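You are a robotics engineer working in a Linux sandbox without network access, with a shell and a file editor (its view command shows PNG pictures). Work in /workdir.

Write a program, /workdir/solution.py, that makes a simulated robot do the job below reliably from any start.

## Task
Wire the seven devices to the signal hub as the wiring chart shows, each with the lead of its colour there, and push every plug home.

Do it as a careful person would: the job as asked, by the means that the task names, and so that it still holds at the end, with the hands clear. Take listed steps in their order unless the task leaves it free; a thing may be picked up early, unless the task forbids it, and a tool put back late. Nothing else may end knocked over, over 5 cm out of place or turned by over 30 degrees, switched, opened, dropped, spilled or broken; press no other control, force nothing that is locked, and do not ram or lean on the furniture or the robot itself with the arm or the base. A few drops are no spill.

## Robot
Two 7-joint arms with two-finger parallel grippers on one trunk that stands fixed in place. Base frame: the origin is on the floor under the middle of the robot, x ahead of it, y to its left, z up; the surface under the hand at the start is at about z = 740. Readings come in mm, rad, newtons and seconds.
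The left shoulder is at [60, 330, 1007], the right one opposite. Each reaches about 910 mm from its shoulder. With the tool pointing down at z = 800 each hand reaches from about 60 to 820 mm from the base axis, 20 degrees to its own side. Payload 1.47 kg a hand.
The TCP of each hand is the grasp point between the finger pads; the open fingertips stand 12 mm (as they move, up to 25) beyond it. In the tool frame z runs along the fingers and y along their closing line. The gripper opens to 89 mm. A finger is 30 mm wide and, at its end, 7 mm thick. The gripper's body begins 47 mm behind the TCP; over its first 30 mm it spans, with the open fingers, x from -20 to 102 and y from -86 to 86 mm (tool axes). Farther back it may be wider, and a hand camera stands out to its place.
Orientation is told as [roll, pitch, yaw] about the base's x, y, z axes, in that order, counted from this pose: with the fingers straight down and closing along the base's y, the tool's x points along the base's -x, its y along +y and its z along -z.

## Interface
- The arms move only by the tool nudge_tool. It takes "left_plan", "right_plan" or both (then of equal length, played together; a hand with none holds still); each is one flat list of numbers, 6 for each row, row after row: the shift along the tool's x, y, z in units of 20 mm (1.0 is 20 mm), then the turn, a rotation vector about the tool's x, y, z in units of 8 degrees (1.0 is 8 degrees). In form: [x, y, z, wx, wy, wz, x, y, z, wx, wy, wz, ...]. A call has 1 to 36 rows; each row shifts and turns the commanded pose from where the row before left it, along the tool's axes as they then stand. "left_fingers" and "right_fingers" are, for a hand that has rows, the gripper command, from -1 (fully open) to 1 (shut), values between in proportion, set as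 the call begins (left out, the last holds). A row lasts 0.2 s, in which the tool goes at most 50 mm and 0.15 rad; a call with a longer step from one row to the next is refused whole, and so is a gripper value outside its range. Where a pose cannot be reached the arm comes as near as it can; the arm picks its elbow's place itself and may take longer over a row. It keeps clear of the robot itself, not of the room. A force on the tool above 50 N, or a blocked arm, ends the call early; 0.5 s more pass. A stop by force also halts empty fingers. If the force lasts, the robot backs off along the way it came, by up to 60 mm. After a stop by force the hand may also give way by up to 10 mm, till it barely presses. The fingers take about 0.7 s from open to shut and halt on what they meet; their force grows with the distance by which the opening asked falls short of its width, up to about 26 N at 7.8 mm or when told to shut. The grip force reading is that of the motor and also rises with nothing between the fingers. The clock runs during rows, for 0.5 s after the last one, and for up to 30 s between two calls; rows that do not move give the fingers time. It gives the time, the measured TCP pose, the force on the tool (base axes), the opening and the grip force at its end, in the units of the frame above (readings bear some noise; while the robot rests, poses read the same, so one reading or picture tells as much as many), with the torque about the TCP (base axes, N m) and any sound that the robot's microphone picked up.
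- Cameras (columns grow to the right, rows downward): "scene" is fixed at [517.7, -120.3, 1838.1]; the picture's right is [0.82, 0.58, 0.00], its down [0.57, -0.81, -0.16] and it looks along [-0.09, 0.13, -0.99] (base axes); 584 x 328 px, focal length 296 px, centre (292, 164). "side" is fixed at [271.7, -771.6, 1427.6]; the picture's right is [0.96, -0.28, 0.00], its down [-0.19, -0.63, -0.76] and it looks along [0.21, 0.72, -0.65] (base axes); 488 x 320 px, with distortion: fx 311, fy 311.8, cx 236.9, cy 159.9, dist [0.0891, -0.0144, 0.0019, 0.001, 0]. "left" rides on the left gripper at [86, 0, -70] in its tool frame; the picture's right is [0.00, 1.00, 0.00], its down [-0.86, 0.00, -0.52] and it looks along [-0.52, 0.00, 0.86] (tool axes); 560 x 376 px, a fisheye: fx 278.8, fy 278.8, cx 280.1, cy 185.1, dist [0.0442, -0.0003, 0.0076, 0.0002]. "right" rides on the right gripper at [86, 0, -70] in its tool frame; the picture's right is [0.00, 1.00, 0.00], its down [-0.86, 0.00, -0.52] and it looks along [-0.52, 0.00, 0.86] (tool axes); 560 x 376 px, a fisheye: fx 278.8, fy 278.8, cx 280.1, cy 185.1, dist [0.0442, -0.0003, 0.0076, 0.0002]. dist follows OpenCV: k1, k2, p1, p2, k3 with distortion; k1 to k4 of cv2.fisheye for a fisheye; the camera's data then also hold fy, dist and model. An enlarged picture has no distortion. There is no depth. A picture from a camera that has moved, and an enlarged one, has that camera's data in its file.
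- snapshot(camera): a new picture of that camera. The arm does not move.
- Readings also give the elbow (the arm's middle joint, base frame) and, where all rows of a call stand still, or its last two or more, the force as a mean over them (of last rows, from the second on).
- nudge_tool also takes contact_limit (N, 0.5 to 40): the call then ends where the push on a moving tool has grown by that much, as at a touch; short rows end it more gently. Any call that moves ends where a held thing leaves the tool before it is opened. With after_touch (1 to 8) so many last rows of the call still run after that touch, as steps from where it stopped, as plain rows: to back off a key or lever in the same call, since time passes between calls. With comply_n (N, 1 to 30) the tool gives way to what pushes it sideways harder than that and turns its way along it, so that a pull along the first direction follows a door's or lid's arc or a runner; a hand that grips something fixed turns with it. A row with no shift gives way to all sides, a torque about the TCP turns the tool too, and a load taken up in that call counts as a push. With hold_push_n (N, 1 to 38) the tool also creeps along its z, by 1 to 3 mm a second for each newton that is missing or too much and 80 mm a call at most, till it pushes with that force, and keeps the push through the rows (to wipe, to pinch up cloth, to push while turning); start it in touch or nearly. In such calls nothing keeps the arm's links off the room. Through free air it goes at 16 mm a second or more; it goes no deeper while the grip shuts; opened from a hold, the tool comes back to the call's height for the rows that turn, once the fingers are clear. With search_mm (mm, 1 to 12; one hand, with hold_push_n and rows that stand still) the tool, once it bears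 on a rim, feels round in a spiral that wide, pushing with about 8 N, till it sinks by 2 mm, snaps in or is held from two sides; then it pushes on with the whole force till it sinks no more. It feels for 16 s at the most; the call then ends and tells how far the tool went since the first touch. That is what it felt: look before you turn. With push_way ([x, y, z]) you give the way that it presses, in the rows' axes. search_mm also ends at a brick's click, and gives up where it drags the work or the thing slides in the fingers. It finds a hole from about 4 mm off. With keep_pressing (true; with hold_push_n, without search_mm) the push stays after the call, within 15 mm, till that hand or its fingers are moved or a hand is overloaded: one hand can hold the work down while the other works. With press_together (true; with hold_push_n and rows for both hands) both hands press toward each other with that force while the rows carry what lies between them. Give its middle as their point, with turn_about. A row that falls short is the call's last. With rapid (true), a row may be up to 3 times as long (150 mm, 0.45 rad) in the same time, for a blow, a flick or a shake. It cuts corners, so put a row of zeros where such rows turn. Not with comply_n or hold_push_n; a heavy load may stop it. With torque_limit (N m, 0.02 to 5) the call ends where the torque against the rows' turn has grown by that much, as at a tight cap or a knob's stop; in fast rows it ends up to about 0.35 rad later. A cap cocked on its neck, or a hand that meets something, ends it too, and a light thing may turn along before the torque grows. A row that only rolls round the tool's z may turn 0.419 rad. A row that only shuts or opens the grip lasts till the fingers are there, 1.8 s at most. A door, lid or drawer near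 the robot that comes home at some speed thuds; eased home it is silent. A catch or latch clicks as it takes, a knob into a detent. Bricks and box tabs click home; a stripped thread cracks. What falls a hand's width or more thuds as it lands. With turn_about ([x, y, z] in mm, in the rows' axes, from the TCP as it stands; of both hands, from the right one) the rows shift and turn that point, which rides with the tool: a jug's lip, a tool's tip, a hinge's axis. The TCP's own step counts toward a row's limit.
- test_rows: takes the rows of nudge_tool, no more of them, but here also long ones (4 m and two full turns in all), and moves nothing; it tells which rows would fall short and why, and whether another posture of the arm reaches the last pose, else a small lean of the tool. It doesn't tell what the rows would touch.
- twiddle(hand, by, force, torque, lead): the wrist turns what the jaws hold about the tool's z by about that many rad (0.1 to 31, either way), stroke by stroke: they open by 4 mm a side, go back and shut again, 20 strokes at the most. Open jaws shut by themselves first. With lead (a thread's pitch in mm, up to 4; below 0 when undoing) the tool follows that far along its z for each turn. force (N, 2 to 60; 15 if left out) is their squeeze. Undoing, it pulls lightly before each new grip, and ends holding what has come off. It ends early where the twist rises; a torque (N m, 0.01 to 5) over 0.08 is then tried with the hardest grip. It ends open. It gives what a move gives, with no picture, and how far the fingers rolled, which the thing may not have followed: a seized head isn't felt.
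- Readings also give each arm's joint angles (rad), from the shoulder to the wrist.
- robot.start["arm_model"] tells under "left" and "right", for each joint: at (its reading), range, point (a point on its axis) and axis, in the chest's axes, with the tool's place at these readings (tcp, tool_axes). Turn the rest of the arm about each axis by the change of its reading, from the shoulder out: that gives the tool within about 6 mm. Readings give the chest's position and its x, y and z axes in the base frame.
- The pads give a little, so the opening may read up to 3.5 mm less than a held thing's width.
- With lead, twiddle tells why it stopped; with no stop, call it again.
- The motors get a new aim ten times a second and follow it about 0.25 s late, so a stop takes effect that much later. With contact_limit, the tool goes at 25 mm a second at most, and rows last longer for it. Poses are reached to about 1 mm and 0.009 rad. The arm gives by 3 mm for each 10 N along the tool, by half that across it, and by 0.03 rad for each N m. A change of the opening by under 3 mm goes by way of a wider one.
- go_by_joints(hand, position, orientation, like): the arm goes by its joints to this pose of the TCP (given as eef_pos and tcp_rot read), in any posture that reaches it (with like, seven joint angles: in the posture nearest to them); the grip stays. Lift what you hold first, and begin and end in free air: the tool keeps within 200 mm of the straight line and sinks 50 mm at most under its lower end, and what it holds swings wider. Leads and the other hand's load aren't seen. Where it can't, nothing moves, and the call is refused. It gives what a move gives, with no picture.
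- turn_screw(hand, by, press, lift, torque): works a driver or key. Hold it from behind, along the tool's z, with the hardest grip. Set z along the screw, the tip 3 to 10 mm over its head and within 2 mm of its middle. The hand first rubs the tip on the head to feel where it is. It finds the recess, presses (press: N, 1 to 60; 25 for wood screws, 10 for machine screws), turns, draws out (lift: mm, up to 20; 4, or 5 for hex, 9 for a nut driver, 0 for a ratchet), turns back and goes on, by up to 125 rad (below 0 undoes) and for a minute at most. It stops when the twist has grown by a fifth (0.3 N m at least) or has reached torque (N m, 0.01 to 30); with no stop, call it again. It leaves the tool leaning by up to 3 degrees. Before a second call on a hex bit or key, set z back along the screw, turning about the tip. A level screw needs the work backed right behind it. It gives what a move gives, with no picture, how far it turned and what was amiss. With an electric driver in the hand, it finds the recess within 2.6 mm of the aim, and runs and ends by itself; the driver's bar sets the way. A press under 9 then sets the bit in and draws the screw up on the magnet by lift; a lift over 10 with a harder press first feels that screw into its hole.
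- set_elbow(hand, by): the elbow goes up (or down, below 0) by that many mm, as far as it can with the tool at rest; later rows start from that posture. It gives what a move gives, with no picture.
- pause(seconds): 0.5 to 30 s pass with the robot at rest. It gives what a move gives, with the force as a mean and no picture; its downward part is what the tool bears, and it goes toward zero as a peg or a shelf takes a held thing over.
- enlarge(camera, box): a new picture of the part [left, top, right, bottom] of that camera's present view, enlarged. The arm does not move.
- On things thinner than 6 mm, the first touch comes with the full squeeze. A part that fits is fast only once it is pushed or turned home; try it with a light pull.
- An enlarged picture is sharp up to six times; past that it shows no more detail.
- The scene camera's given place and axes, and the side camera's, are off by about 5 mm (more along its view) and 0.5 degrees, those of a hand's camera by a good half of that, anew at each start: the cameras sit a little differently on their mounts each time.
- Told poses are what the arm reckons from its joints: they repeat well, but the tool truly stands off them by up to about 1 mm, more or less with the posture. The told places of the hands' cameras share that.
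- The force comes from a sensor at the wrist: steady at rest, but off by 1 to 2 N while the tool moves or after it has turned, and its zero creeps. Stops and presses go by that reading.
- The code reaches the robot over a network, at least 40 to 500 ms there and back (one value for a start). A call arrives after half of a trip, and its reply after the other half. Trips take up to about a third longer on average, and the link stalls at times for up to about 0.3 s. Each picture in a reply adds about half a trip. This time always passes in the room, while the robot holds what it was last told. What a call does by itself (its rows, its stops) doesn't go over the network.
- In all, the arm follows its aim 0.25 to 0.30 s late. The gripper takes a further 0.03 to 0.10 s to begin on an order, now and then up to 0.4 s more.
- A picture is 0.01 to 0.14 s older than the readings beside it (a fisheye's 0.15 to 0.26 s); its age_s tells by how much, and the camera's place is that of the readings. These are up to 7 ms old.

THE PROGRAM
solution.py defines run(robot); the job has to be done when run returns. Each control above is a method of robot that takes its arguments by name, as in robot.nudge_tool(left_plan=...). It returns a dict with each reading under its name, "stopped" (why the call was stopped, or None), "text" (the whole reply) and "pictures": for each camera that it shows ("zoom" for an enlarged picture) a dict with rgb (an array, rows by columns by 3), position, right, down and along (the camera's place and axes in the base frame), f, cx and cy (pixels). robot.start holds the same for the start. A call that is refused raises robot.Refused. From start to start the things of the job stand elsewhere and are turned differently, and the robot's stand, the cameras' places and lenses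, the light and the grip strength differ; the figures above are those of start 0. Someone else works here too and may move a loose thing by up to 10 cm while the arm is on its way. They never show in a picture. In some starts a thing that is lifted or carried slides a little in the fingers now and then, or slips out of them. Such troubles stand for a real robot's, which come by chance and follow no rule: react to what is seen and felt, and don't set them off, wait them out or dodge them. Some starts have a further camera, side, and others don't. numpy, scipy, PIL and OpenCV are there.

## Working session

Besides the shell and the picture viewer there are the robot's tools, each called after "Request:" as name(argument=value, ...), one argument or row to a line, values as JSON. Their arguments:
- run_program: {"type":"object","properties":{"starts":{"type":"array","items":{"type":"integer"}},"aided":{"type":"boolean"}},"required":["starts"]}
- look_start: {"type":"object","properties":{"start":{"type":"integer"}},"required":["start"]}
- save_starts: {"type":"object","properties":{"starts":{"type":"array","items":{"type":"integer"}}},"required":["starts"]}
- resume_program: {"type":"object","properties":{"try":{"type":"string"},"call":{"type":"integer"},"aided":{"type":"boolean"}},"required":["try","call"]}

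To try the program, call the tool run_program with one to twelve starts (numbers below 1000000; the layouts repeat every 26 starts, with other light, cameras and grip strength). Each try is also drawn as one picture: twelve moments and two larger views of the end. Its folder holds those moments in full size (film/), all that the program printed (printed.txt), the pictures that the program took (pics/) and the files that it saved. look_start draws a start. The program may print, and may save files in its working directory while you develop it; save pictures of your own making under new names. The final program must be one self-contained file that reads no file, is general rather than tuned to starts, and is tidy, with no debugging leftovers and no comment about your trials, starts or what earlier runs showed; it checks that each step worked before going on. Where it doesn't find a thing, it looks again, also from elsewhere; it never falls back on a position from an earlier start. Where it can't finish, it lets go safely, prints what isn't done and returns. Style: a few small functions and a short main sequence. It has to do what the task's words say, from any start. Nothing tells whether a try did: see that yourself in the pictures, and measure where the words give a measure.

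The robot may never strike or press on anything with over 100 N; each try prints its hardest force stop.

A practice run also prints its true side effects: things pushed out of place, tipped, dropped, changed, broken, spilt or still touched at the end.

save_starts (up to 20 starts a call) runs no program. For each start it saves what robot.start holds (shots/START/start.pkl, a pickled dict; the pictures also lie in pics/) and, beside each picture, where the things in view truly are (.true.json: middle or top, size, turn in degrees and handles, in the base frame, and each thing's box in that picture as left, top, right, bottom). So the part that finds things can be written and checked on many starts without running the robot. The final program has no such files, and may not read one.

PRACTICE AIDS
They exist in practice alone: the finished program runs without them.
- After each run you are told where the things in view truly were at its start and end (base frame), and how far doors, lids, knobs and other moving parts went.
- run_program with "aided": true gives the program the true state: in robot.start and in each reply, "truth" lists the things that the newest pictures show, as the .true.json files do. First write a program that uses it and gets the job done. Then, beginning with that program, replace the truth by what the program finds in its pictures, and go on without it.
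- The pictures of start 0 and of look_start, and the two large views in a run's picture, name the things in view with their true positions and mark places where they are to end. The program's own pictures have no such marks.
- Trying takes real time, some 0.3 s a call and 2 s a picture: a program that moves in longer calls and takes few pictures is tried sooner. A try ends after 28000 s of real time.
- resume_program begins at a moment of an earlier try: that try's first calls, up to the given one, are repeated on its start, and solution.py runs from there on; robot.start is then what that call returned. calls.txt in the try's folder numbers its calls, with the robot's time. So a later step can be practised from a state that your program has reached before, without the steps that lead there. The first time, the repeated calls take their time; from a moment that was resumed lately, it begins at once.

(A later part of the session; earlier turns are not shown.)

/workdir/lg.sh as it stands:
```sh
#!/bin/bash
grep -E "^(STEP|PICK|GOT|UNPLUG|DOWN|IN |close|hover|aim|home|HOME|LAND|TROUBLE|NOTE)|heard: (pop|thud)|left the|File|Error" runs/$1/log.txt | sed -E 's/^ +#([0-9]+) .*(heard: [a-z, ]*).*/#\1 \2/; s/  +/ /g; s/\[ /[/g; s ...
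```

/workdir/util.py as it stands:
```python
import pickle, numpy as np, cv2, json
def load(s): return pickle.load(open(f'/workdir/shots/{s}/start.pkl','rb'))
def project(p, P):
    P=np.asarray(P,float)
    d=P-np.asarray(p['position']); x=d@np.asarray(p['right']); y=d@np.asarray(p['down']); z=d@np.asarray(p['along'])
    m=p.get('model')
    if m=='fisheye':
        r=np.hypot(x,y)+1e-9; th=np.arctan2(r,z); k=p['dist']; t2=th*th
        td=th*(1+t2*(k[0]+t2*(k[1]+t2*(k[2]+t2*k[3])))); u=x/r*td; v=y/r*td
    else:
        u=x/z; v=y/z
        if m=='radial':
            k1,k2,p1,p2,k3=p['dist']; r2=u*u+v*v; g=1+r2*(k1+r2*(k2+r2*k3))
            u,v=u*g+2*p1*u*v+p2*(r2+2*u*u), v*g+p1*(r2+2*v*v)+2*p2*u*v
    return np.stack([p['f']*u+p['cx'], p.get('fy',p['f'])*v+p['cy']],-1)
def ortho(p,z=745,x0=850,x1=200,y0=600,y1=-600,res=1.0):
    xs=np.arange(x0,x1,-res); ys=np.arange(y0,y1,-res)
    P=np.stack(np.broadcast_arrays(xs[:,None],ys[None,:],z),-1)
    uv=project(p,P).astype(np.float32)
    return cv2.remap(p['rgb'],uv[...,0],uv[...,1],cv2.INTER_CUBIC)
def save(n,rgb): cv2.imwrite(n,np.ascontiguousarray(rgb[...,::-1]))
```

```bash
cd /workdir && for s in 31 32 33; do echo "== $s"; ./lg.sh 018_start$s 110 | sed -E 's/home \[[^|]*\|HOME [a-z]* True\|//g'; done; cat maps.py
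```

```text
== 31
STEP 0#15|l black [542 92] -22|close 1.58 0.0|hover [539.1 93.7 747.1] [-23.6 0.6] 0.79|GOT 14.8|LAND [412 -160]|aim [3 -0.2 -3.5] [0.1 0.7] 0.88|IN 43.0
 1#36|r black [450 -159] -45|close 1.47 0.6|hover [448.8 -157.7 747.3] [-40.1 0.1] 0.79|GOT 15.2|aim [3.1 -0.5 -2.9] [0 -0] 0.66|IN -176.0
 2#55|l orange [496 150] 0|close 1.51 0.0|hover [494.6 151.9 747.6] [3.7 0.2] 0.81|GOT 15.2|LAND [412 310]|aim [2.6 -0.1 -3.7] [-0.3 0.8] 0.86|IN 81.0
 3#76|l orange [516 258] 22|close 1.57 0.0|hover [515.1 259.4 747.8] [25.3 -0.7] 0.63|GOT 17.6|aim [-2.4 -0.3 2.3] [0 -2.3] 0.75|IN 326.0
 4#95|r yellow [570 -12] -22|close 1.49 0.0|hover [567.2 -11 747.4] [-18.9 0.4] 0.87|GOT 15.2|LAND [412 30]|aim [3.2 -0.6 -3.5] [0.1 2.8] 0.85|IN 119.0
 5#116|l yellow [384 44] -60|close 1.54 0.0|hover [383.1 45.3 747.5] [-56.9 -0] 0.76|GOT 14.8|aim [3.1 -0.2 -2.8] [-0.1 1.2] 0.87|IN 257.0
 6#135|r blue [476 -265] 7|close 1.51 0.0|hover [474.5 -266.2 747.3] [10.9 0.2] 0.77|GOT 14.8|LAND [412 90]|aim [2.1 -0.6 -2.7] [-0 0.6] 0.86|IN 5.0
 7#156|l blue [400 53] 38|close 1.55 0.0|hover [398.3 53.8 747.5] [39.7 0] 0.72|GOT 14.8|aim [4 -0.2 -2.8] [0.1 3] 0.89|IN 187.0
 8#175|r red [490 -387] -45|close 1.54 0.0|hover [489.8 -388.8 747.4] [-41.9 0.1] 0.83|GOT 14.8|LAND [502 -250]|aim [2.3 -0.7 -3.7] [0.2 4.6] 0.88|IN -32.0
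 9#196|r red [490 -205] -45|close 1.57 0.0|hover [487.7 -206.6 747.5] [-46.9 0.2] 0.86|GOT 14.8|aim [3.1 -0.6 -2.7] [0.1 0.9] 0.83|IN -246.0
 10#215|r grey [552 -112] -15|close 1.18 0.1|hover [549.9 -110.3 747.3] [-12.9 0.2] 0.78|GOT 15.2|LAND [457 -300]|aim [2.4 -0.5 -3.4] [-0.1 3.1] 0.83|IN -70.0
 11#236|UNPLUG r grey -70.0|#246 heard: pop|LAND [457 -300]|aim [1.4 -0.4 -1.9] [0.2 0.6] 0.87|IN -70.0
 12#257|r grey [456 -321] 7|close 1.05 0.0|hover [462.1 -318.2 747.7] [9.1 4] 0.27|GOT 17.9|aim [1.2 0.1 -1.1] [-0.7 -16.5] 0.57|aim [-0.1 0 0.5] [-0.6 0.3] 0.6|TROUBLE the grey plug does not go in|DOWN [502 -420]
 13#288|r grey [491 -420] -7|close 1.31 0.0|hover [487.2 -421.1 747.3] [-5.9 0.1] 0.78|GOT 15.2|aim [4 -0.6 -3.1] [0.4 0.9] 0.81|IN -386.0
 14#307|PICK_CABLE l white [400 260] -158|close 1.04 4.0|GOT 2.9|LAND [472 -70]|DOWN [342 -10]
 15#324|r white [440 -51] 7|close 1.5 0.0|hover [436.8 -52.8 747.4] [8.9 0.1] 0.81|GOT 15.2|LAND [457 -320]|aim [4.6 -0.1 -2.1] [0.5 0.6] 0.79|IN -108.0
 16#345|r white [460 -304] -68|close 1.33 0.2|hover [460.2 -307.2 747.5] [-66.7 -1.2] 0.5|GOT 17.6|aim [-0.9 -0.6 -2.1] [-0.3 0.3] 0.66|IN -316.0
 17#364|
== 32
TROUBLE the left hand did not arrive (out of reach)|TROUBLE the left hand did not arrive (out of reach)
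 0#41|r grey [564 -139] 7|close 1.16 0.6|hover [570.2 -137.2 747.5] [-173 0.8] 0.53|GOT 15.2|LAND [430 -250]|aim [0 0.7 -0.6] [-0.8 -0.3] 0.54|aim [-1.3 0.8 -0] [0.3 -0] 0.59|TROUBLE the grey plug does not go in|DOWN [430 -60]
 1#74|l orange [538 262] 0|close 1.6 0.0|hover [534.2 263.6 747.5] [0.5 0.8] 0.83|GOT 14.8|LAND [415 360]|aim [0.6 -0 -2.8] [-0.1 2.2] 0.86|IN 131.0
 2#95|l orange [456 373] 45|close 1.59 0.6|hover [455.4 373.3 747.7] [46.5 -0] 0.56|GOT 17.6|aim [-4.6 0.6 0.8] [-0 1.9] 0.78|IN 379.0
 3#114|l yellow [502 -17] -22|close 1.6 0.0|hover [502.7 -16.8 747.6] [-23 1.2] 0.83|GOT 15.2|LAND [415 390]|aim [2.7 0 -2.4] [-0.5 1.1] 0.88|IN 170.0
 4#135|l yellow [548 377] 7|close 1.47 0.4|hover [552.6 377.2 747.5] [2.1 1.5] 0.69|GOT 15.2|aim [-1.2 0.2 -3] [0.7 -2] 0.76|IN 308.0
 5#154|l black [500 128] 0|close 1.54 0.0|hover [497.3 130 747.2] [-3 0.5] 0.77|GOT 14.8|LAND [415 -130]|aim [3 0.4 -2] [-0.1 0.9] 0.89|IN 93.0
 6#175|r black [454 -137] -45|close 1.58 0.4|hover [453.4 -136.5 747.2] [-44.8 -0.1] 0.8|GOT 15.2|aim [5.5 0.6 -2.7] [-0.2 0.7] 0.75|IN -127.0
 7#194|r blue [551 -197] -7|close 1.6 0.0|hover [549 -196.6 747.3] [-8.6 0.1] 0.77|GOT 14.8|LAND [415 140]|aim [2.7 0.8 -3.9] [-0.2 3.5] 0.86|IN 54.0
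 8#215|l blue [472 130] 38|close 1.56 0.0|hover [470 130.5 747.5] [34.8 0.7] 0.74|GOT 15.2|aim [2.1 0.4 -4.1] [0 12.3] 0.83|IN 237.0
 9#234|r red [576 -338] 7|close 1.53 0.0|hover [574.6 -338.6 747.5] [4.9 0.2] 0.86|GOT 15.2|LAND [505 -190]|aim [3.9 0.4 -2.9] [-0.5 3] 0.88|IN 16.0
 10#255|r red [516 -167] -7|close 1.58 0.1|hover [515.5 -166.3 747.4] [-6.3 -0.1] 0.84|GOT 15.2|aim [4.5 0.8 -3] [-0.4 1.2] 0.84|IN -196.0
 11#274|r grey [473 -256] -45|close 1.35 0.0|hover [470.2 -253.1 747.4] [-46.5 -0.3] 0.73|GOT 15.2|LAND [415 -250]|aim [4.5 0.6 -2] [-0.4 1.3] 0.84|IN -20.0
 12#295|UNPLUG r grey -20.0|#305 heard: pop|LAND [490 -250]|aim [-1.6 0.4 -1] [-0.1 3.8] 0.85|IN -20.0
 13#316|UNPLUG r grey -20.0|#326 heard: pop|LAND [415 -220]|aim [-1.4 0.6 -0.8] [-0.4 4.1] 0.87|IN -20.0
 14#337|l grey [382 -181] 150|close 1.25 0.2|hover [382.2 -182 747.8] [153.3 0.3] 0.76|GOT 15.2|DOWN [415 -250]
 15#352|UNPLUG r grey -20.0|#362 heard: pop|LAND [505 -250]|aim [0.4 0.6 -0.3] [-0.3 4.8] 0.88|IN -20.0
 16#373|r grey [479 -256] -15|close 1.15 0.3|hover [478.4 -255.2 747.8] [166.5 -0.2] 0.62|TROUBLE the fingers find no room
 17#384|UNPLUG r grey -20.0|#394 heard: pop|LAND [415 -250]|aim [-0.4 0.7 -0.4] [-0.2 -0.9] 0.84|IN -20.0
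 18#405|r grey [392 -244] -105|close 1.22 0.0|hover [392.5 -240.1 747.3] [-104.4 1.2] 0.52|GOT 15.2|aim [2.9 0.3 -3.6] [-0.7 -2] 0.8|IN -338.0
 19#424|l white [492 355] 0|close 1.52 0.0|hover [489 354.8 747.5] [-2 0.7] 0.8|GOT 15.2|LAND [415 -160]|aim [2.2 0.3 -1.2] [0.1 0.5] 0.81|IN -58.0
 20#446|r white [458 -175] -7|close 1.53 0.0|hover [455.5 -174.1 747.4] [-8.9 0.1] 0.81|GOT 15.2|aim [3 0.4 -2.3] [-0.2 -0.1] 0.64|IN -267.0
 21#465|home [-7 -2.2 -0.2] [1.7 -1.7] 0.56|HOME orange False|UNPLUG l orange 379.0|#487 heard: pop|DOWN [505 410]
 22#492|l orange [500 403] 0|close 1.55 0.0|hover [496.3 405 747.6] [-0.4 0.8] 0.85|GOT 15.2|aim [2.6 -0 -2.5] [-0.6 1.4] 0.88|IN 379.0
 23#511|
== 33
STEP 0#15|l orange [488 292] 15|close 1.51 0.0|hover [485.9 293.4 747.6] [12.2 0.7] 0.79|GOT 15.2|LAND [451 359]|aim [2.6 -0.8 -2] [-0.3 1.6] 0.85|IN 129.0
 1#36|l orange [476 358] -22|close 1.57 0.0|hover [474.2 360.4 747.7] [-25 0.9] 0.73|GOT 15.6|aim [0.6 -0.8 -2.2] [0.5 0.7] 0.84|IN 375.0
 2#55|l yellow [527 1] 22|close 1.6 0.0|hover [527.9 1.9 747.5] [23.6 1] 0.84|GOT 15.2|#66 heard: thud|TROUBLE the left hand did not arrive (stopped in row 14 (left hand): the held thing left the tool; the command
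 3#66|l yellow [532 7] 22|close 1.56 0.0|hover [531.6 6.8 747.6] [20.8 0.9] 0.86|GOT 15.2|LAND [376 79]|aim [2.1 -1 -3.1] [-0.2 7.1] 0.85|IN 167.0
 4#87|l yellow [445 79] -22|close 1.6 0.0|hover [440.6 81.7 747.5] [-22.9 0.5] 0.81|GOT 15.2|aim [2 -0.8 -2.3] [-0.3 2.3] 0.87|IN 305.0
 5#106|r red [509 -287] -22|close 1.47 0.0|hover [508.5 -285.3 747.4] [-18.7 0] 0.84|GOT 14.8|LAND [361 -71]|aim [3.9 0.4 -2.4] [0.1 0.2] 0.82|IN 16.0
 6#127|UNPLUG l red 16.0|#137 heard: pop|LAND [361 -101]|aim [3.2 -1 -1] [-0.3 1.5] 0.88|IN 16.0
 7#148|r red [346 -124] -7|close 1.39 0.2|hover [345.2 -123.8 747.4] [-7.9 -7.8] 0.7|GOT 17.9|aim [4.2 -0 2.2] [0.3 -10.8] 0.62|IN -198.0
 8#167|r grey [493 -124] 22|close 1.21 0.2|hover [493.8 -124.5 747.6] [19.2 -0.3] 0.75|GOT 15.2|LAND [451 -251]|aim [1 0.3 -3.6] [-0.1 3.5] 0.82|IN -22.0
 9#188|r grey [476 -227] -7|close 1.26 0.5|hover [474 -227.6 747.8] [-10.8 -0.4] 0.57|GOT 17.6|aim [-2.2 0 3] [0 -2.6] 0.67|IN -338.0
 10#207|r blue [439 -206] 15|close 1.59 0.0|hover [437.3 -205.7 747.3] [15.8 -0.3] 0.74|GOT 15.2|LAND [361 149]|aim [5.1 0.8 -3.2] [-0.4 2.6] 0.84|IN 54.0
 11#228|l blue [347 122] 30|close 1.56 0.0|hover [344.5 124.5 747.5] [31.8 0.4] 0.75|GOT 14.8|aim [4.1 -1.1 -3.1] [-0.1 0.7] 0.86|IN 236.0
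 12#247|l white [409 362] 15|close 1.31 0.6|hover [406.5 363 747.3] [12 0.5] 0.75|GOT 15.6|LAND [361 -181]|aim [-0.1 -0.3 -0.9] [-1.2 -21.8] 0.61|aim [-0.2 -0.2 -0.4] [-0.1 1.1] 0.6|TROUBLE the white plug does not go in|DOWN [361 19]
 13#281|r white [409 -179] -30|close 1.36 0.3|hover [409.7 -179.4 747.6] [-23.8 -10.7] 0.64|GOT 15.2|LAND [376 -281]|aim [-2.1 0.3 -3.7] [0.2 3.2] 0.81|IN -60.0
 14#302|r white [365 -218] -15|close 1.31 0.7|hover [361.5 -216.5 747.3] [-16.6 0.3] 0.75|GOT 15.2|aim [-1.7 -0 0.6] [-1.7 -17.9] 0.52|aim [-0.5 -0.5 2.1] [-0.7 -10.2] 0.51|TROUBLE the white plug does not go in|DOWN [421 -341]
 15#333|r white [421 -341] -7|close 1.4 0.1|hover [420.4 -340 747.4] [-5 -0] 0.8|GOT 14.8|aim [1.1 -0.2 0.1] [-1.5 -19] 0.51|aim [1.9 -0.5 2.6] [-0.7 -8.7] 0.51|TROUBLE the white plug does not go in|DOWN [451 -411]
 16#364|r white [452 -410] -22|close 1.44 0.0|hover [448.7 -408.4 747.4] [-23.8 -0.1] 0.75|GOT 15.2|aim [-1.2 -0 0.2] [-1.9 -16.2] 0.51|aim [1.9 -0.4 2] [-0.5 -9.5] 0.52|TROUBLE the white plug does not go in|DOWN [361 -361]
 17#395|r white [361 -359] -30|close 1.42 0.0|hover [359.4 -358.5 747.4] [-29.8 0] 0.77|GOT 15.2|aim [2.5 -0.4 1.8] [-1.1 -25.2] 0.46|aim [0 -0.3 2.9] [-0.7 -0.3] 0.53|TROUBLE the white plug does not go in|DOWN [451 -351]
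 18#426|r white [452 -352] -7|close 1.3 0.0|hover [451.5 -349.7 747.5] [-3.2 -0] 0.8|GOT 15.2|aim [-4.7 -0.1 0.1] [-1.4 -13.5] 0.53|aim [3.2 -0.4 3] [-1.7 -14.3] 0.49|TROUBLE the white plug does not go in|DOWN [361 -371]
 19#457|r white [358 -371] -38|close 1.3 0.0|hover [358.9 -369 747.4] [-33.4 -0.3] 0.73|GOT 15.2|aim [-1.2 -0.2 1.4] [-1.5 -20] 0.52|aim [-2.4 0 -0.8] [-0.6 3.9] 0.55|TROUBLE the white plug does not go in|DOWN [451 -351]
 20#488|r white [455 -352] 0|close 1.4 0.0|hover [452.2 -350.3 747.4] [-0.8 -1.8] 0.8|GOT 15.2|aim [-1.7 0.1 -0.9] [-0.9 -8.8] 0.51|IN -268.0
 21#507|r black [479 -128] 15|close 1.23 2.0|hover [476.4 -128 747.1] [16.9 -0.5] 0.72|TROUBLE something lies on the black plug
 22#514|PICK_CABLE r black [341 -230] -98|close 1.02 3.5|GOT 3.1|LAND [376 19]|DOWN [291 -42]
 23#531|l black [358 13] -22|close 1.58 0.0|hover [358 12.9 747.2] [-23.4 0.8] 0.78|GOT 15.2|LAND [406 -81]|aim [2.1 -0.9 -3.6] [-0.4 1.2] 0.86|IN 92.0
 24#552|r black [443 -79] -45|close 1.27 0.6|hover [442.1 -76.9 747.2] [-49.2 1] 0.67|TROUBLE the fingers find no room
 25#563|UNPLUG l black 92.0|#573 heard: pop|LAND [361 9]|aim [3.7 -0.9 -3] [-0.1 2.5] 0.85|IN 92.0
 26#584|r black [386 -56] -38|close 1.53 1.2|hover [384.9 -54 747.9] [-35.3 1.6] 0.57|GOT 17.9|aim [-4.1 0.3 2.1] [0 -10.7] 0.67|IN -128.0
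 27#604|home [-4.1 0.6 -0.2] [-2.8 -2] 0.43|HOME grey False|UNPLUG r grey -338.0|#626 heard: pop|DOWN [451 -371]
 28#631|r grey [454 -371] -30|close 1.35 0.0|hover [450.5 -369.3 747.5] [-28.7 -0] 0.74|GOT 15.2|aim [4 0.2 -2.4] [0.2 0.1] 0.76|IN -338.0
 29#650|
import sys,glob,pickle,numpy as np,cv2,re
from util import save
pal=np.array([(255,0,0),(255,130,0),(255,255,0),(0,80,255),(0,0,0),(150,150,150),(255,255,255),(30,110,90)],np.uint8)
d=sys.argv[1]; fs=sorted(glob.glob(f'runs/{d}/map*.pkl'),key=lambda f:int(re.findall(r'\d+',f)[-1]))
idx=[int(a) for a in sys.argv[2:]] or range(len(fs))
ims=[]
for i in idx:
    lab,corner,P=pickle.load(open(fs[i],'rb')); im=pal[lab].copy()
    for p in P:
        a=((corner-p['centre'])[1::-1]/1.5); b=a-np.array([np.sin(p['yaw']),np.cos(p['yaw'])])*25
        cv2.line(im,tuple(a.astype(int).tolist()),tuple(b.astype(int).tolist()),(255,0,255),2)
    im=im[:,40:760].copy(); cv2.putText(im,str(i),(5,22),0,0.8,(255,0,255),2)
    ims.append(cv2.copyMakeBorder(im,2,2,2,2,0))
cols=2 if len(ims)<=8 else 3
while len(ims)%cols: ims.append(ims[0]*0)
o=np.vstack([np.hstack(ims[i:i+cols]) for i in range(0,len(ims),cols)])
k=min(1,1560/o.shape[1]); save('view/a.png',cv2.resize(o,None,fx=k,fy=k,interpolation=cv2.INTER_AREA))
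```

```bash
cd /workdir && python3 maps.py 018_start30 12 13 14 20 21 22 23 31 && cat fits.py pics.py
```

```text
import sys,glob,re
exec(open('solution.py').read().replace('open("log.txt", "a")','None'))
from util import save
def draw(c,pose,name,k=1.0,w=260,h=360):
    im=c['rgb'].copy(); pts=np.array(plug_edges())[:,:3]
    uv=project(c,pose[:3]+pts@pose_axes(pose[3],pose[4]).T)
    im=cv2.resize(im,None,fx=k,fy=k,interpolation=cv2.INTER_CUBIC)
    for u in uv: cv2.circle(im,tuple(((u+.5)*k).astype(int).tolist()),1,(255,0,255),-1)
    m=((uv.mean(0)+.5)*k).astype(int); m=np.clip(m,[w//2,h//2],[im.shape[1]-w//2,im.shape[0]-h//2])
    im=im[m[1]-h//2:m[1]+h//2,m[0]-w//2:m[0]+w//2].copy(); cv2.putText(im,name,(3,14),0,0.5,(255,255,255),1); return im
def sheet(ims,cols=6):
    while len(ims)%cols: ims.append(ims[0]*0)
    save('view/a.png',np.vstack([np.hstack(ims[i:i+cols]) for i in range(0,len(ims),cols)]))
if __name__=='__main__':
    ims=[]
    for a in sys.argv[1:]:
        for f in sorted(glob.glob('runs/'+a+'.pkl'),key=lambda f:int(re.findall(r'\d+',f)[-1])):
            d=pickle.load(open(f,'rb')); ims.append(draw(d[0],d[1],f[5:-4].replace('start','')))
    sheet(ims)
import glob,json,cv2,numpy as np
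def loadpic(f):
    c=json.load(open(f[:-4]+'.json')); c={k:np.array(v) if isinstance(v,list) else v for k,v in c.items()}; c['rgb']=cv2.imread(f)[...,::-1].copy(); return c
def zooms(run): return sorted(glob.glob(f'/workdir/runs/{run}/pics/*zoom.png'),key=lambda f:int(f.split('/')[-1].split('_')[0]))
```

View /workdir/view/a.png

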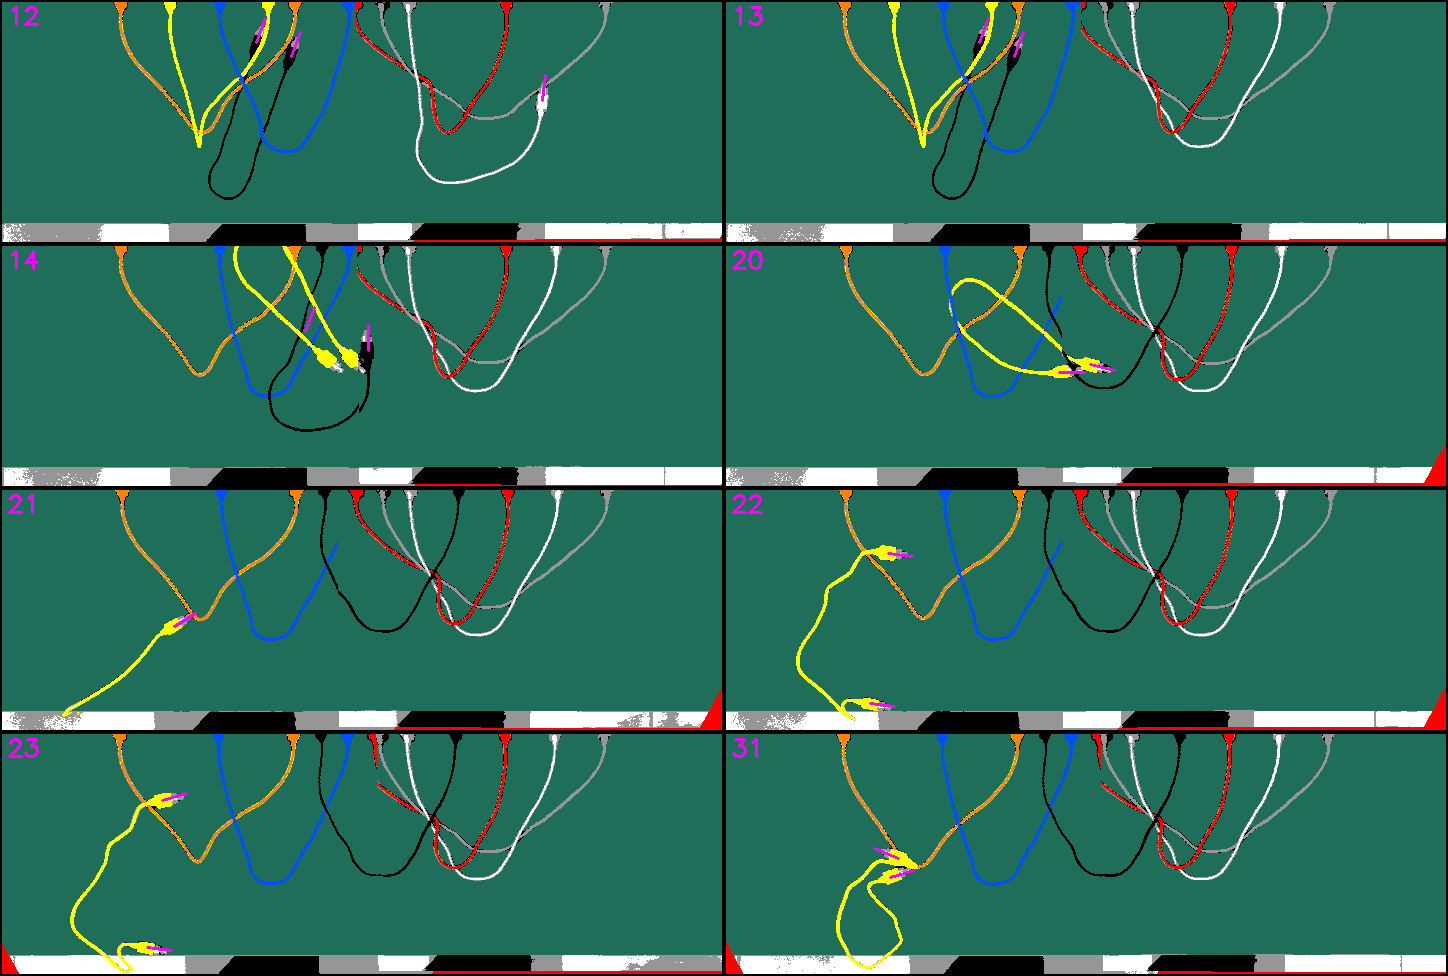

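```bash
cd /workdir && L=runs/018_start30/log.txt; awk '/PICK_CABLE/{p=1} p' $L | grep -E "fingers': 1.0|PICK_CABLE|contact_limit" | sed -E 's/J\[.*\]//' | cut -c1-170 | head -40; echo; grep -E "^ +#(28[5-9]|24[5-7]) " $L | cut -c1-330
```

```text
PICK_CABLE l yellow [455. 115.] -128
   #426 t774 l rows9 {'contact_limit': 4} at [441.2, 97.1, 766.6] [-0.004, 0.004, 1.176] F[-0.1, -0.3, 0.1] op26.1   
   #427 t776 l rows2 {'left_fingers': 1.0} at [441.3, 97.0, 766.8] [-0.004, 0.003, 1.183] F[0.0, -0.4, 0.1] op2.9   
   #432 t796 l rows8 {'contact_limit': 3} at [335.9, 351.9, 770.5] [-0.003, -0.169, -0.004] F[-0.3, -0.1, -0.4] op2.9   
PICK_CABLE l yellow [318. 362.] -60
   #443 t812 l rows9 {'contact_limit': 4} at [331.9, 346.0, 766.7] [0.002, 0.004, 2.231] F[0.0, 0.1, 0.0] op26.1   
   #444 t813 l rows2 {'left_fingers': 1.0} at [331.9, 345.8, 766.8] [-0.007, 0.0, 2.22] F[0.1, 0.4, 0.0] op2.9   
   #449 t836 l rows8 {'contact_limit': 3} at [335.8, 279.3, 771.5] [-0.002, -0.167, -0.002] F[-0.1, 0.5, 0.6] op2.9   
PICK_CABLE l yellow [329. 382.] -128
   #460 t850 l rows9 {'contact_limit': 4} at [339.1, 372.9, 766.2] [0.007, -0.004, 0.785] F[0.2, -0.2, -0.1] op26.1   
   #461 t851 l rows2 {'left_fingers': 1.0} at [338.8, 372.9, 766.1] [0.007, -0.004, 0.785] F[0.3, -0.1, 0.1] op2.0   
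PICK_CABLE l yellow [372. 392.] -38
   #472 t872 l rows9 {'contact_limit': 4} at [385.9, 371.0, 765.8] [-0.004, -0.003, -0.389] F[0.0, 0.0, -0.4] op26.1   
   #473 t873 l rows2 {'left_fingers': 1.0} at [386.0, 371.1, 765.9] [-0.004, -0.003, -0.389] F[0.1, 0.2, -0.2] op2.3   
PICK_CABLE l yellow [384. 382.] -38
   #484 t894 l rows10 {'contact_limit': 4} at [373.9, 377.2, 768.7] [0.0, 0.0, -0.389] F[-0.2, -0.6, 1.0] op26.4  stopped in row 10 (left hand): the force on the tool cha
   #485 t895 l rows2 {'left_fingers': 1.0} at [373.8, 377.3, 768.7] [0.0, 0.0, -0.389] F[-0.1, -0.1, -0.1] op0.0   
PICK_CABLE l yellow [395. 365.] -30
   #496 t916 l rows10 {'contact_limit': 4} at [386.7, 364.5, 766.4] [0.003, -0.005, -0.39] F[0.3, 0.1, 0.0] op26.1   
   #497 t918 l rows2 {'left_fingers': 1.0} at [386.6, 364.4, 766.5] [0.005, 0.003, -0.389] F[-0.1, 0.0, 0.0] op2.3   
PICK_CABLE l yellow [357. 395.] -30
   #508 t938 l rows9 {'contact_limit': 4} at [363.7, 371.3, 768.7] [0.005, 0.002, -0.395] F[-0.4, -0.2, 0.9] op25.5  stopped in row 9 (left hand): the force on the tool c
   #509 t940 l rows2 {'left_fingers': 1.0} at [363.7, 371.4, 768.7] [0.004, 0.002, -0.395] F[0.1, 0.2, 0.2] op0.0   
PICK_CABLE l yellow [332. 413.] -22
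   #520 t955 l rows9 {'contact_limit': 4} at [315.0, 395.3, 766.9] [-0.005, 0.002, 0.393] F[-0.6, 0.3, 0.3] op26.1   
   #521 t957 l rows2 {'left_fingers': 1.0} at [314.9, 395.3, 766.9] [-0.006, 0.002, 0.391] F[-0.3, 0.4, 0.3] op3.2   
   #526 t976 l rows8 {'contact_limit': 3} at [335.6, 338.7, 783.5] [0.003, -0.169, 0.002] F[0.2, 0.0, 1.0] op3.2  stopped in row 5 (left hand): the force on the tool chan
PICK_CABLE l yellow [324. 454.] -172
PICK_CABLE l yellow [380. 440.] -30
   #544 t1004 l rows9 {'contact_limit': 4} at [384.5, 432.8, 766.0] [0.002, -0.002, -0.396] F[0.1, -0.2, 0.0] op26.1   
   #545 t1006 l rows2 {'left_fingers': 1.0} at [384.5, 432.8, 766.0] [0.002, -0.002, -0.394] F[0.3, -0.2, -0.2] op2.9   
   #550 t1027 l rows8 {'contact_limit': 3} at [335.1, 279.5, 770.9] [0.0, -0.173, 0.003] F[-0.2, 0.3, 0.4] op2.9   
PICK_CABLE l yellow [351. 340.] -15
PICK_CABLE l yellow [363. 329.] -22
PICK_CABLE l yellow [338. 329.] -7
PICK_CABLE l yellow [362. 278.] -135
   #589 t1070 l rows9 {'contact_limit': 4} at [352.1, 272.9, 766.0] [0.0, -0.002, 0.787] F[0.1, 0.0, 0.1] op25.5   
   #590 t1071 l rows2 {'left_fingers': 1.0} at [352.1, 272.8, 766.0] [0.0, -0.002, 0.786] F[0.1, -0.2, 0.0] op3.2   
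   #595 t1092 l rows8 {'contact_limit': 3} at [336.0, 280.2, 780.1] [0.0, -0.169, -0.002] F[0.6, 0.7, 1.8] op3.2  stopped in row 7 (left hand): the force on the tool chan
PICK_CABLE l yellow [473. 356.] -15

   #245 t457 r rows9 {'contact_limit': 4} at [604.2, -108.1, 794.6] [0.004, -0.164, -0.005] F[-0.1, -0.2, 0.0] op26.1 J[0.79, 0.57, -0.42, 1.9, 0.27, 0.58, -2.91]  
   #246 t458 r rows2 {'right_fingers': 1.0} at [604.3, -108.6, 794.7] [0.004, -0.164, -0.007] F[-0.8, -1.3, 0.1] op15.1 J[0.79, 0.57, -0.42, 1.9, 0.27, 0.58, -2.9]  
   #247 t460 r rows7 {} at [569.5, -108.6, 794.5] [0.003, -0.166, -0.005] F[0.2, 0.2, -0.1] op15.1 J[0.84, 0.48, -0.42, 2.04, 0.24, 0.52, -2.86]  ['heard: pop']
   #285 t531 l rows3 {} at [548.7, 132.3, 796.3] [-0.007, -0.174, -0.313] F[0.0, -0.7, -0.2] op26.1 J[2.42, -0.82, -1.96, 2.09, -1.13, 0.83, -2.33]  
   #286 t534 l rows9 {'contact_limit': 4} at [549.6, 132.7, 769.6] [0.003, -0.168, -0.312] F[0.1, -0.2, -0.1] op26.1 J[2.48, -0.86, -2.02, 2.08, -1.19, 0.81, -2.29]  
   #287 t535 l rows2 {'left_fingers': 1.0} at [549.3, 132.7, 769.3] [0.003, -0.168, -0.312] F[-0.3, -0.1, 0.0] op15.1 J[2.48, -0.86, -2.02, 2.08, -1.19, 0.81, -2.29]  
   #288 t542 l rows27 {} at [431.3, 133.2, 1321.1] [0.002, -1.002, 0.002] F[1.6, 0.5, -1.3] op15.1 J[1.52, -0.7, -0.36, 1.96, -1.14, 1.4, -2.01]  ['heard: pop, pop']
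   #289 t546 l rows19 {} at [469.7, -79.4, 1319.2] [0.002, -0.998, -0.005] F[1.8, 0.5, -1.2] op15.1 J[1.59, 0.03, -0.53, 1.4, -0.87, 1.24, -2.0]  
```

```bash
cd /workdir && python3 fits.py '018_start33/aim2[67]?' '018_start33/aim3[1258]?' '018_start33/aim[45]0?' '018_start29/hover2?' '018_start29/hover3[0-6]' '018_start32/hover4?' '018_start32/hover38?' '018_start31/hover26?' '018_start31/aim2[67]?'; ls runs/018_start33/aim*
```

```text
runs/018_start33/aim101.pkl
runs/018_start33/aim122.pkl
runs/018_start33/aim143.pkl
runs/018_start33/aim162.pkl
runs/018_start33/aim183.pkl
runs/018_start33/aim202.pkl
runs/018_start33/aim223.pkl
runs/018_start33/aim242.pkl
runs/018_start33/aim264.pkl
runs/018_start33/aim271.pkl
runs/018_start33/aim297.pkl
runs/018_start33/aim31.pkl
runs/018_start33/aim316.pkl
runs/018_start33/aim323.pkl
runs/018_start33/aim347.pkl
runs/018_start33/aim354.pkl
runs/018_start33/aim378.pkl
runs/018_start33/aim385.pkl
runs/018_start33/aim409.pkl
runs/018_start33/aim416.pkl
runs/018_start33/aim440.pkl
runs/018_start33/aim447.pkl
runs/018_start33/aim471.pkl
runs/018_start33/aim478.pkl
runs/018_start33/aim50.pkl
runs/018_start33/aim502.pkl
runs/018_start33/aim547.pkl
runs/018_start33/aim579.pkl
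runs/018_start33/aim598.pkl
runs/018_start33/aim645.pkl
runs/018_start33/aim82.pkl
```

View /workdir/view/a.png

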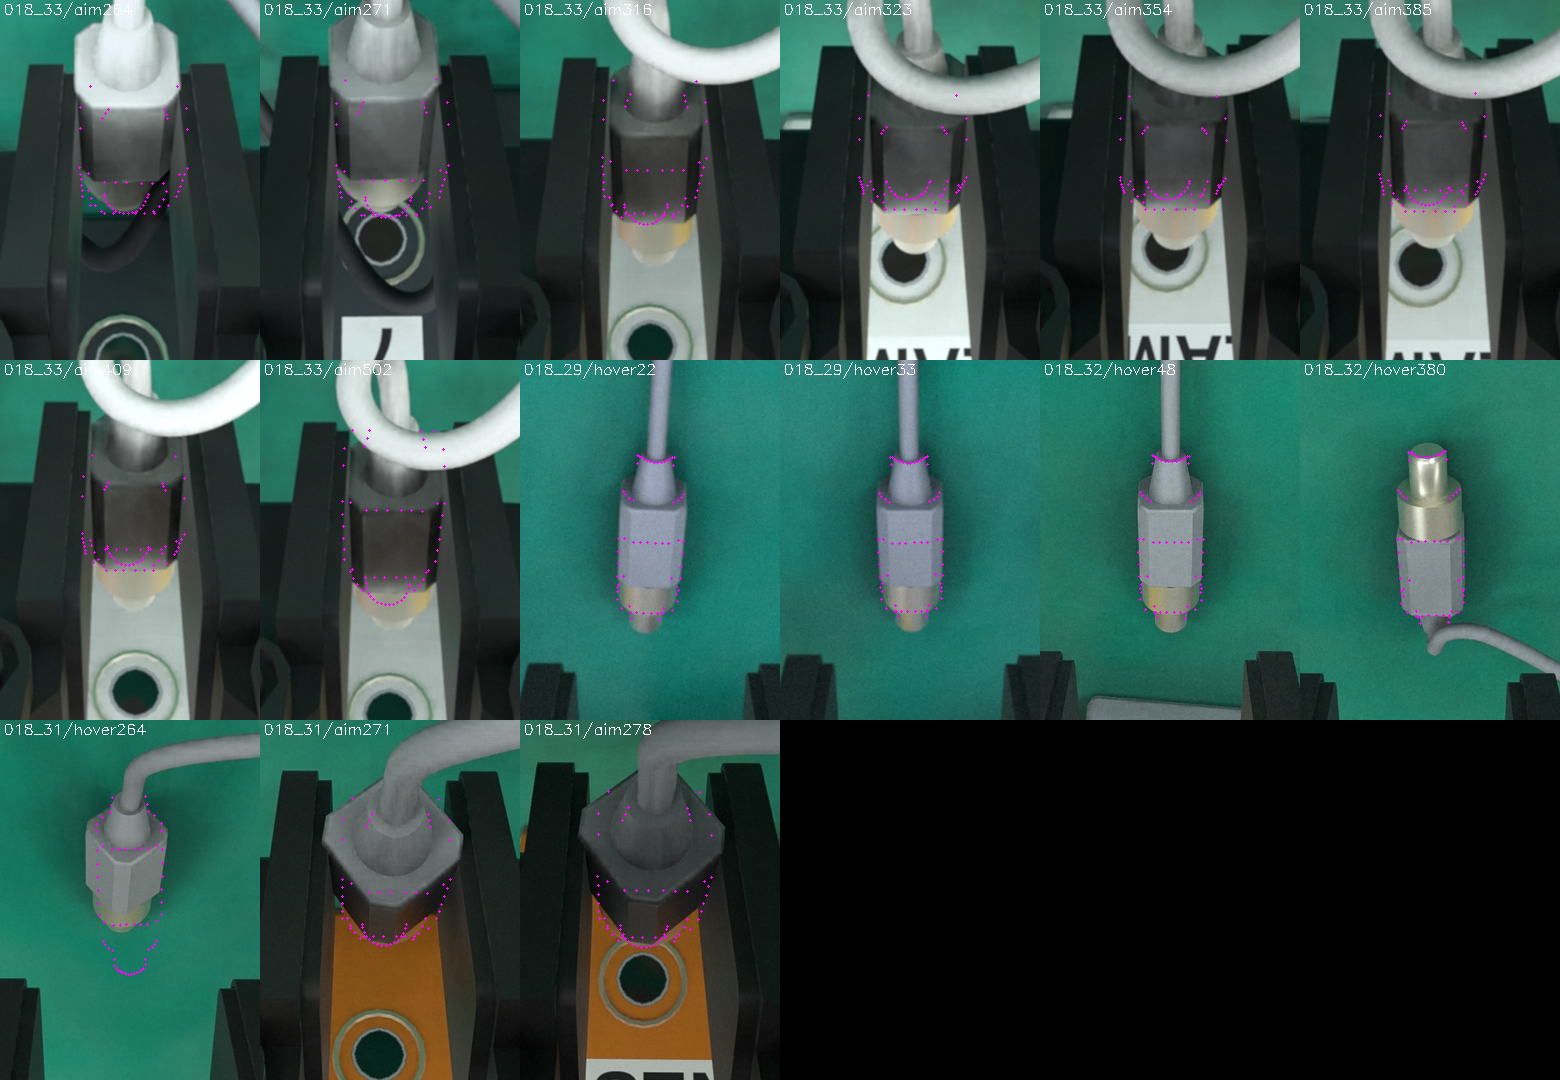

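```bash
cd /workdir && python3 maps.py 018_start32 12 13 14 15 16 17 && cp view/a.png view/b.png && grep -E "^PLUGS" runs/018_start32/log.txt | sed -n 13,18p; grep -B3 -A1 "TROUBLE the left hand did" runs/018_start32/log.txt | cut -c1-420 | head -12; grep -B3 -A3 "TROUBLE the right hand did" runs/018_start27/log.txt | cut -c1-400; grep -h -B1 "TROUBLE the fingers find no room" runs/018*/log.txt | grep "#" | sed -E 's/J\[[^]]*\]//' | cut -c1-200; python3 fits.py '018_start30/hover30[0-9]' '018_start30/hover33[0-9]' '018_start27/hover30[0-9]' '018_start27/hover35[0-9]' '018_start27/hover20[0-9]' '018_start33/hover55[0-9]' '018_start29/hover30[0-9]' '018_start32/home4[67]?' '018_start33/home6[01][0-9]'
```

```text
PLUGS [('whi', [492.0, 355.0], 0, 1.48, 0.0), ('gre', [398.0, -235.0], 172, 1.2, 0.0), ('whi', [488.0, 295.0], -7, 1.01, 2.4)]
PLUGS [('whi', [492.0, 355.0], 0, 1.45, 0.0), ('gre', [458.0, -268.0], 172, 1.16, 0.2), ('whi', [488.0, 295.0], -7, 1.02, 2.4)]
PLUGS [('whi', [492.0, 355.0], 0, 1.47, 0.0), ('gre', [382.0, -181.0], 150, 1.2, 0.2), ('whi', [488.0, 295.0], -7, 1.02, 2.3)]
PLUGS [('whi', [494.0, 355.0], 0, 1.46, 0.0), ('gre', [407.0, -239.0], -172, 1.2, 0.4), ('whi', [488.0, 295.0], -7, 0.97, 2.7), ('gre', [515.0, -86.0], -135, 0.96, 6.3)]
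PLUGS [('whi', [492.0, 355.0], 0, 1.49, 0.0), ('gre', [479.0, -256.0], -15, 1.16, 0.0), ('whi', [488.0, 295.0], -7, 0.96, 2.4)]
PLUGS [('whi', [492.0, 355.0], 0, 1.48, 0.0), ('gre', [478.0, -256.0], -15, 1.17, 0.0), ('whi', [488.0, 296.0], -7, 1.12, 1.8)]
   #12 enlarge {'camera': 'right', 'box': [108, 0, 452, 344]} 
   #13 t16 l rows9 {} at [530.4, 84.2, 962.5] [0.002, -0.637, 0.0] F[-0.4, -0.1, 0.2] op0.0 J[0.64, -0.06, -0.11, 2.32, -0.81, 0.44, -1.95]  ['right hand out of reach, approached as far as the arm can: row 2 (row 2: joint 1, 7 at its end (1 is at the shoulder); short by 23.0 mm and 0.035 rad)']
   #13 t16 r rows9 {} at [510.2, -308.1, 933.3] [-0.012, -0.435, -0.005] F[1.2, -0.1, 0.0] op0.0 J[3.05, 0.26, -2.99, 2.58, -0.01, 0.38, -3.06]  ['right hand out of reach, approached as far as the arm can: row 2 (row 2: joint 1, 7 at its end (1 is at the shoulder); short by 23.0 mm and 0.035 rad)']
TROUBLE the left hand did not arrive (out of reach)
   #14 t18 l rows6 {'left_fingers': 1.0, 'right_fingers': 1.0} at [420.4, 235.4, 1020.4] [0.0, -0.349, -0.002] F[-0.4, 0.0, 0.1] op0.0 J[0.67, -0.65, -0.3, 2.54, -0.39, 0.94, -2.56]  
--
   #25 enlarge {'camera': 'right', 'box': [109, 0, 452, 344]} 
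   #26 t35 l rows10 {} at [526.7, 108.2, 1001.2] [0.0, -0.675, 0.0] F[-0.8, -0.4, -0.2] op0.0 J[0.76, -0.18, -0.25, 2.35, -0.82, 0.49, -2.0]  ['right hand out of reach, approached as far as the arm can: row 3 (row 3: joint 1, 7 at its end (1 is at the shoulder); short by 22.0 mm and 0.035 rad)']
   #26 t35 r rows10 {} at [495.8, -306.5, 954.1] [-0.017, -0.377, -0.009] F[0.7, 0.9, 0.2] op0.0 J[3.06, 0.33, -2.99, 2.55, 0.0, 0.55, -3.06]  ['right hand out of reach, approached as far as the arm can: row 3 (row 3: joint 1, 7 at its end (1 is at the shoulder); short by 22.0 mm and 0.035 rad)']
TROUBLE the left hand did not arrive (out of reach)
   #27 t36 l rows4 {'left_fingers': 1.0, 'right_fingers': 1.0} at [420.3, 185.8, 1019.4] [-0.002, -0.352, 0.0] F[-0.2, 0.1, -0.4] op0.0 J[0.9, -0.59, -0.38, 2.48, -0.48, 0.96, -2.37]  
   #258 t423 r rows2 {'right_fingers': 1.0} at [499.8, 212.1, 772.0] [0.004, -0.174, -0.401] F[-0.4, -2.7, 5.8] op15.6 J[0.76, 1.04, 0.32, 1.07, -0.51, 1.06, -1.57]  
GOT 15.6
   #259 t429 r rows26 {} at [484.4, 211.7, 1284.5] [0.003, -0.934, 0.003] F[-0.4, 0.0, -0.3] op15.6 J[1.13, 0.76, 0.2, 0.38, -1.0, 1.56, -2.13]  ['right hand out of reach, approached as far as the arm can: row 25 (row 25: the arm is stretched; short by 12.0 mm and 0.017 rad)']
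TROUBLE the right hand did not arrive (out of reach)
   #260 t430 r rows19 {} at [483.4, 211.1, 1285.5] [0.003, -0.934, 0.003] F[0.0, 0.2, -0.5] op15.6 J[1.13, 0.77, 0.19, 0.35, -1.0, 1.57, -2.14]  ['right hand out of reach, approached as far as the arm can: row 1 (row 1: the arm is stretched; short by 19.0 mm and 0.0 rad)']
TROUBLE the right hand did not arrive (out of reach)
STEP 13 call 260
   #261 t434 l rows15 {'left_fingers': 0.42, 'right_fingers': 0.42} at [482.6, 125.5, 1070.4] [-0.005, 0.003, -0.002] F[-0.5, 0.0, 0.0] op26.1 J[1.42, -0.06, -0.95, 1.78, -0.04, 1.4, -2.66]  ['heard: thud']
   #261 t434 r rows15 {'left_fingers': 0.42, 'right_fingers': 0.42} at [483.5, -344.7, 1070.7] [0.002, -0.002, 0.0] F[0.1, 0.2, -0.3] op26.1 J[0.62, -0.23, -0.58, 1.94, -0.13, 1.39, -3.06]  ['heard: thud']
   #307 t518 l rows9 {'contact_limit': 4} at [471.1, -62.2, 782.0] [0.002, -0.175, -0.583] F[0.1, -0.3, 0.1] op26.1  stopped in row 7 (left hand): the force on the tool changed by as much as was asked
   #358 t600 r rows9 {'contact_limit': 4} at [463.7, -35.7, 779.5] [-0.005, -0.169, -0.232] F[-1.1, -1.2, 1.7] op25.7  stopped in row 8 (right hand): the force on the tool changed by as much as was as
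   #24 t40 r rows9 {'contact_limit': 4} at [561.7, -166.3, 778.2] [0.0, -0.168, -2.597] F[0.1, 0.1, 1.3] op25.9  stopped in row 8 (right hand): the force on the tool changed by as much as was asked; t
   #35 t62 r rows9 {'contact_limit': 4} at [549.6, -218.2, 777.9] [-0.002, -0.172, -2.599] F[0.9, 0.1, 0.5] op25.9  stopped in row 8 (right hand): the force on the tool changed by as much as was asked
   #303 t616 r rows9 {'contact_limit': 4} at [539.8, -191.3, 781.3] [0.007, -0.166, -1.113] F[-0.4, -0.4, 1.0] op25.9  stopped in row 7 (right hand): the force on the tool changed by as much as was as
   #307 t577 r rows9 {'contact_limit': 4} at [457.5, -35.7, 782.1] [-0.002, -0.169, 0.063] F[0.1, -0.3, 0.5] op26.1  stopped in row 6 (right hand): the force on the tool changed by as much as was aske
   #339 t635 r rows9 {'contact_limit': 4} at [444.9, -76.5, 781.6] [-0.002, -0.169, -0.15] F[-0.2, -0.8, 1.9] op26.1  stopped in row 7 (right hand): the force on the tool changed by as much as was ask
   #382 t797 r rows9 {'contact_limit': 4} at [483.7, -251.7, 781.0] [0.0, -0.17, -2.597] F[0.9, 0.7, 2.4] op26.0  stopped in row 7 (right hand): the force on the tool changed by as much as was asked; 
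   #561 t1141 r rows9 {'contact_limit': 4} at [439.5, -72.8, 779.0] [0.004, -0.175, -0.86] F[0.0, 0.2, 2.3] op26.1  stopped in row 8 (right hand): the force on the tool changed by as much as was asked
```

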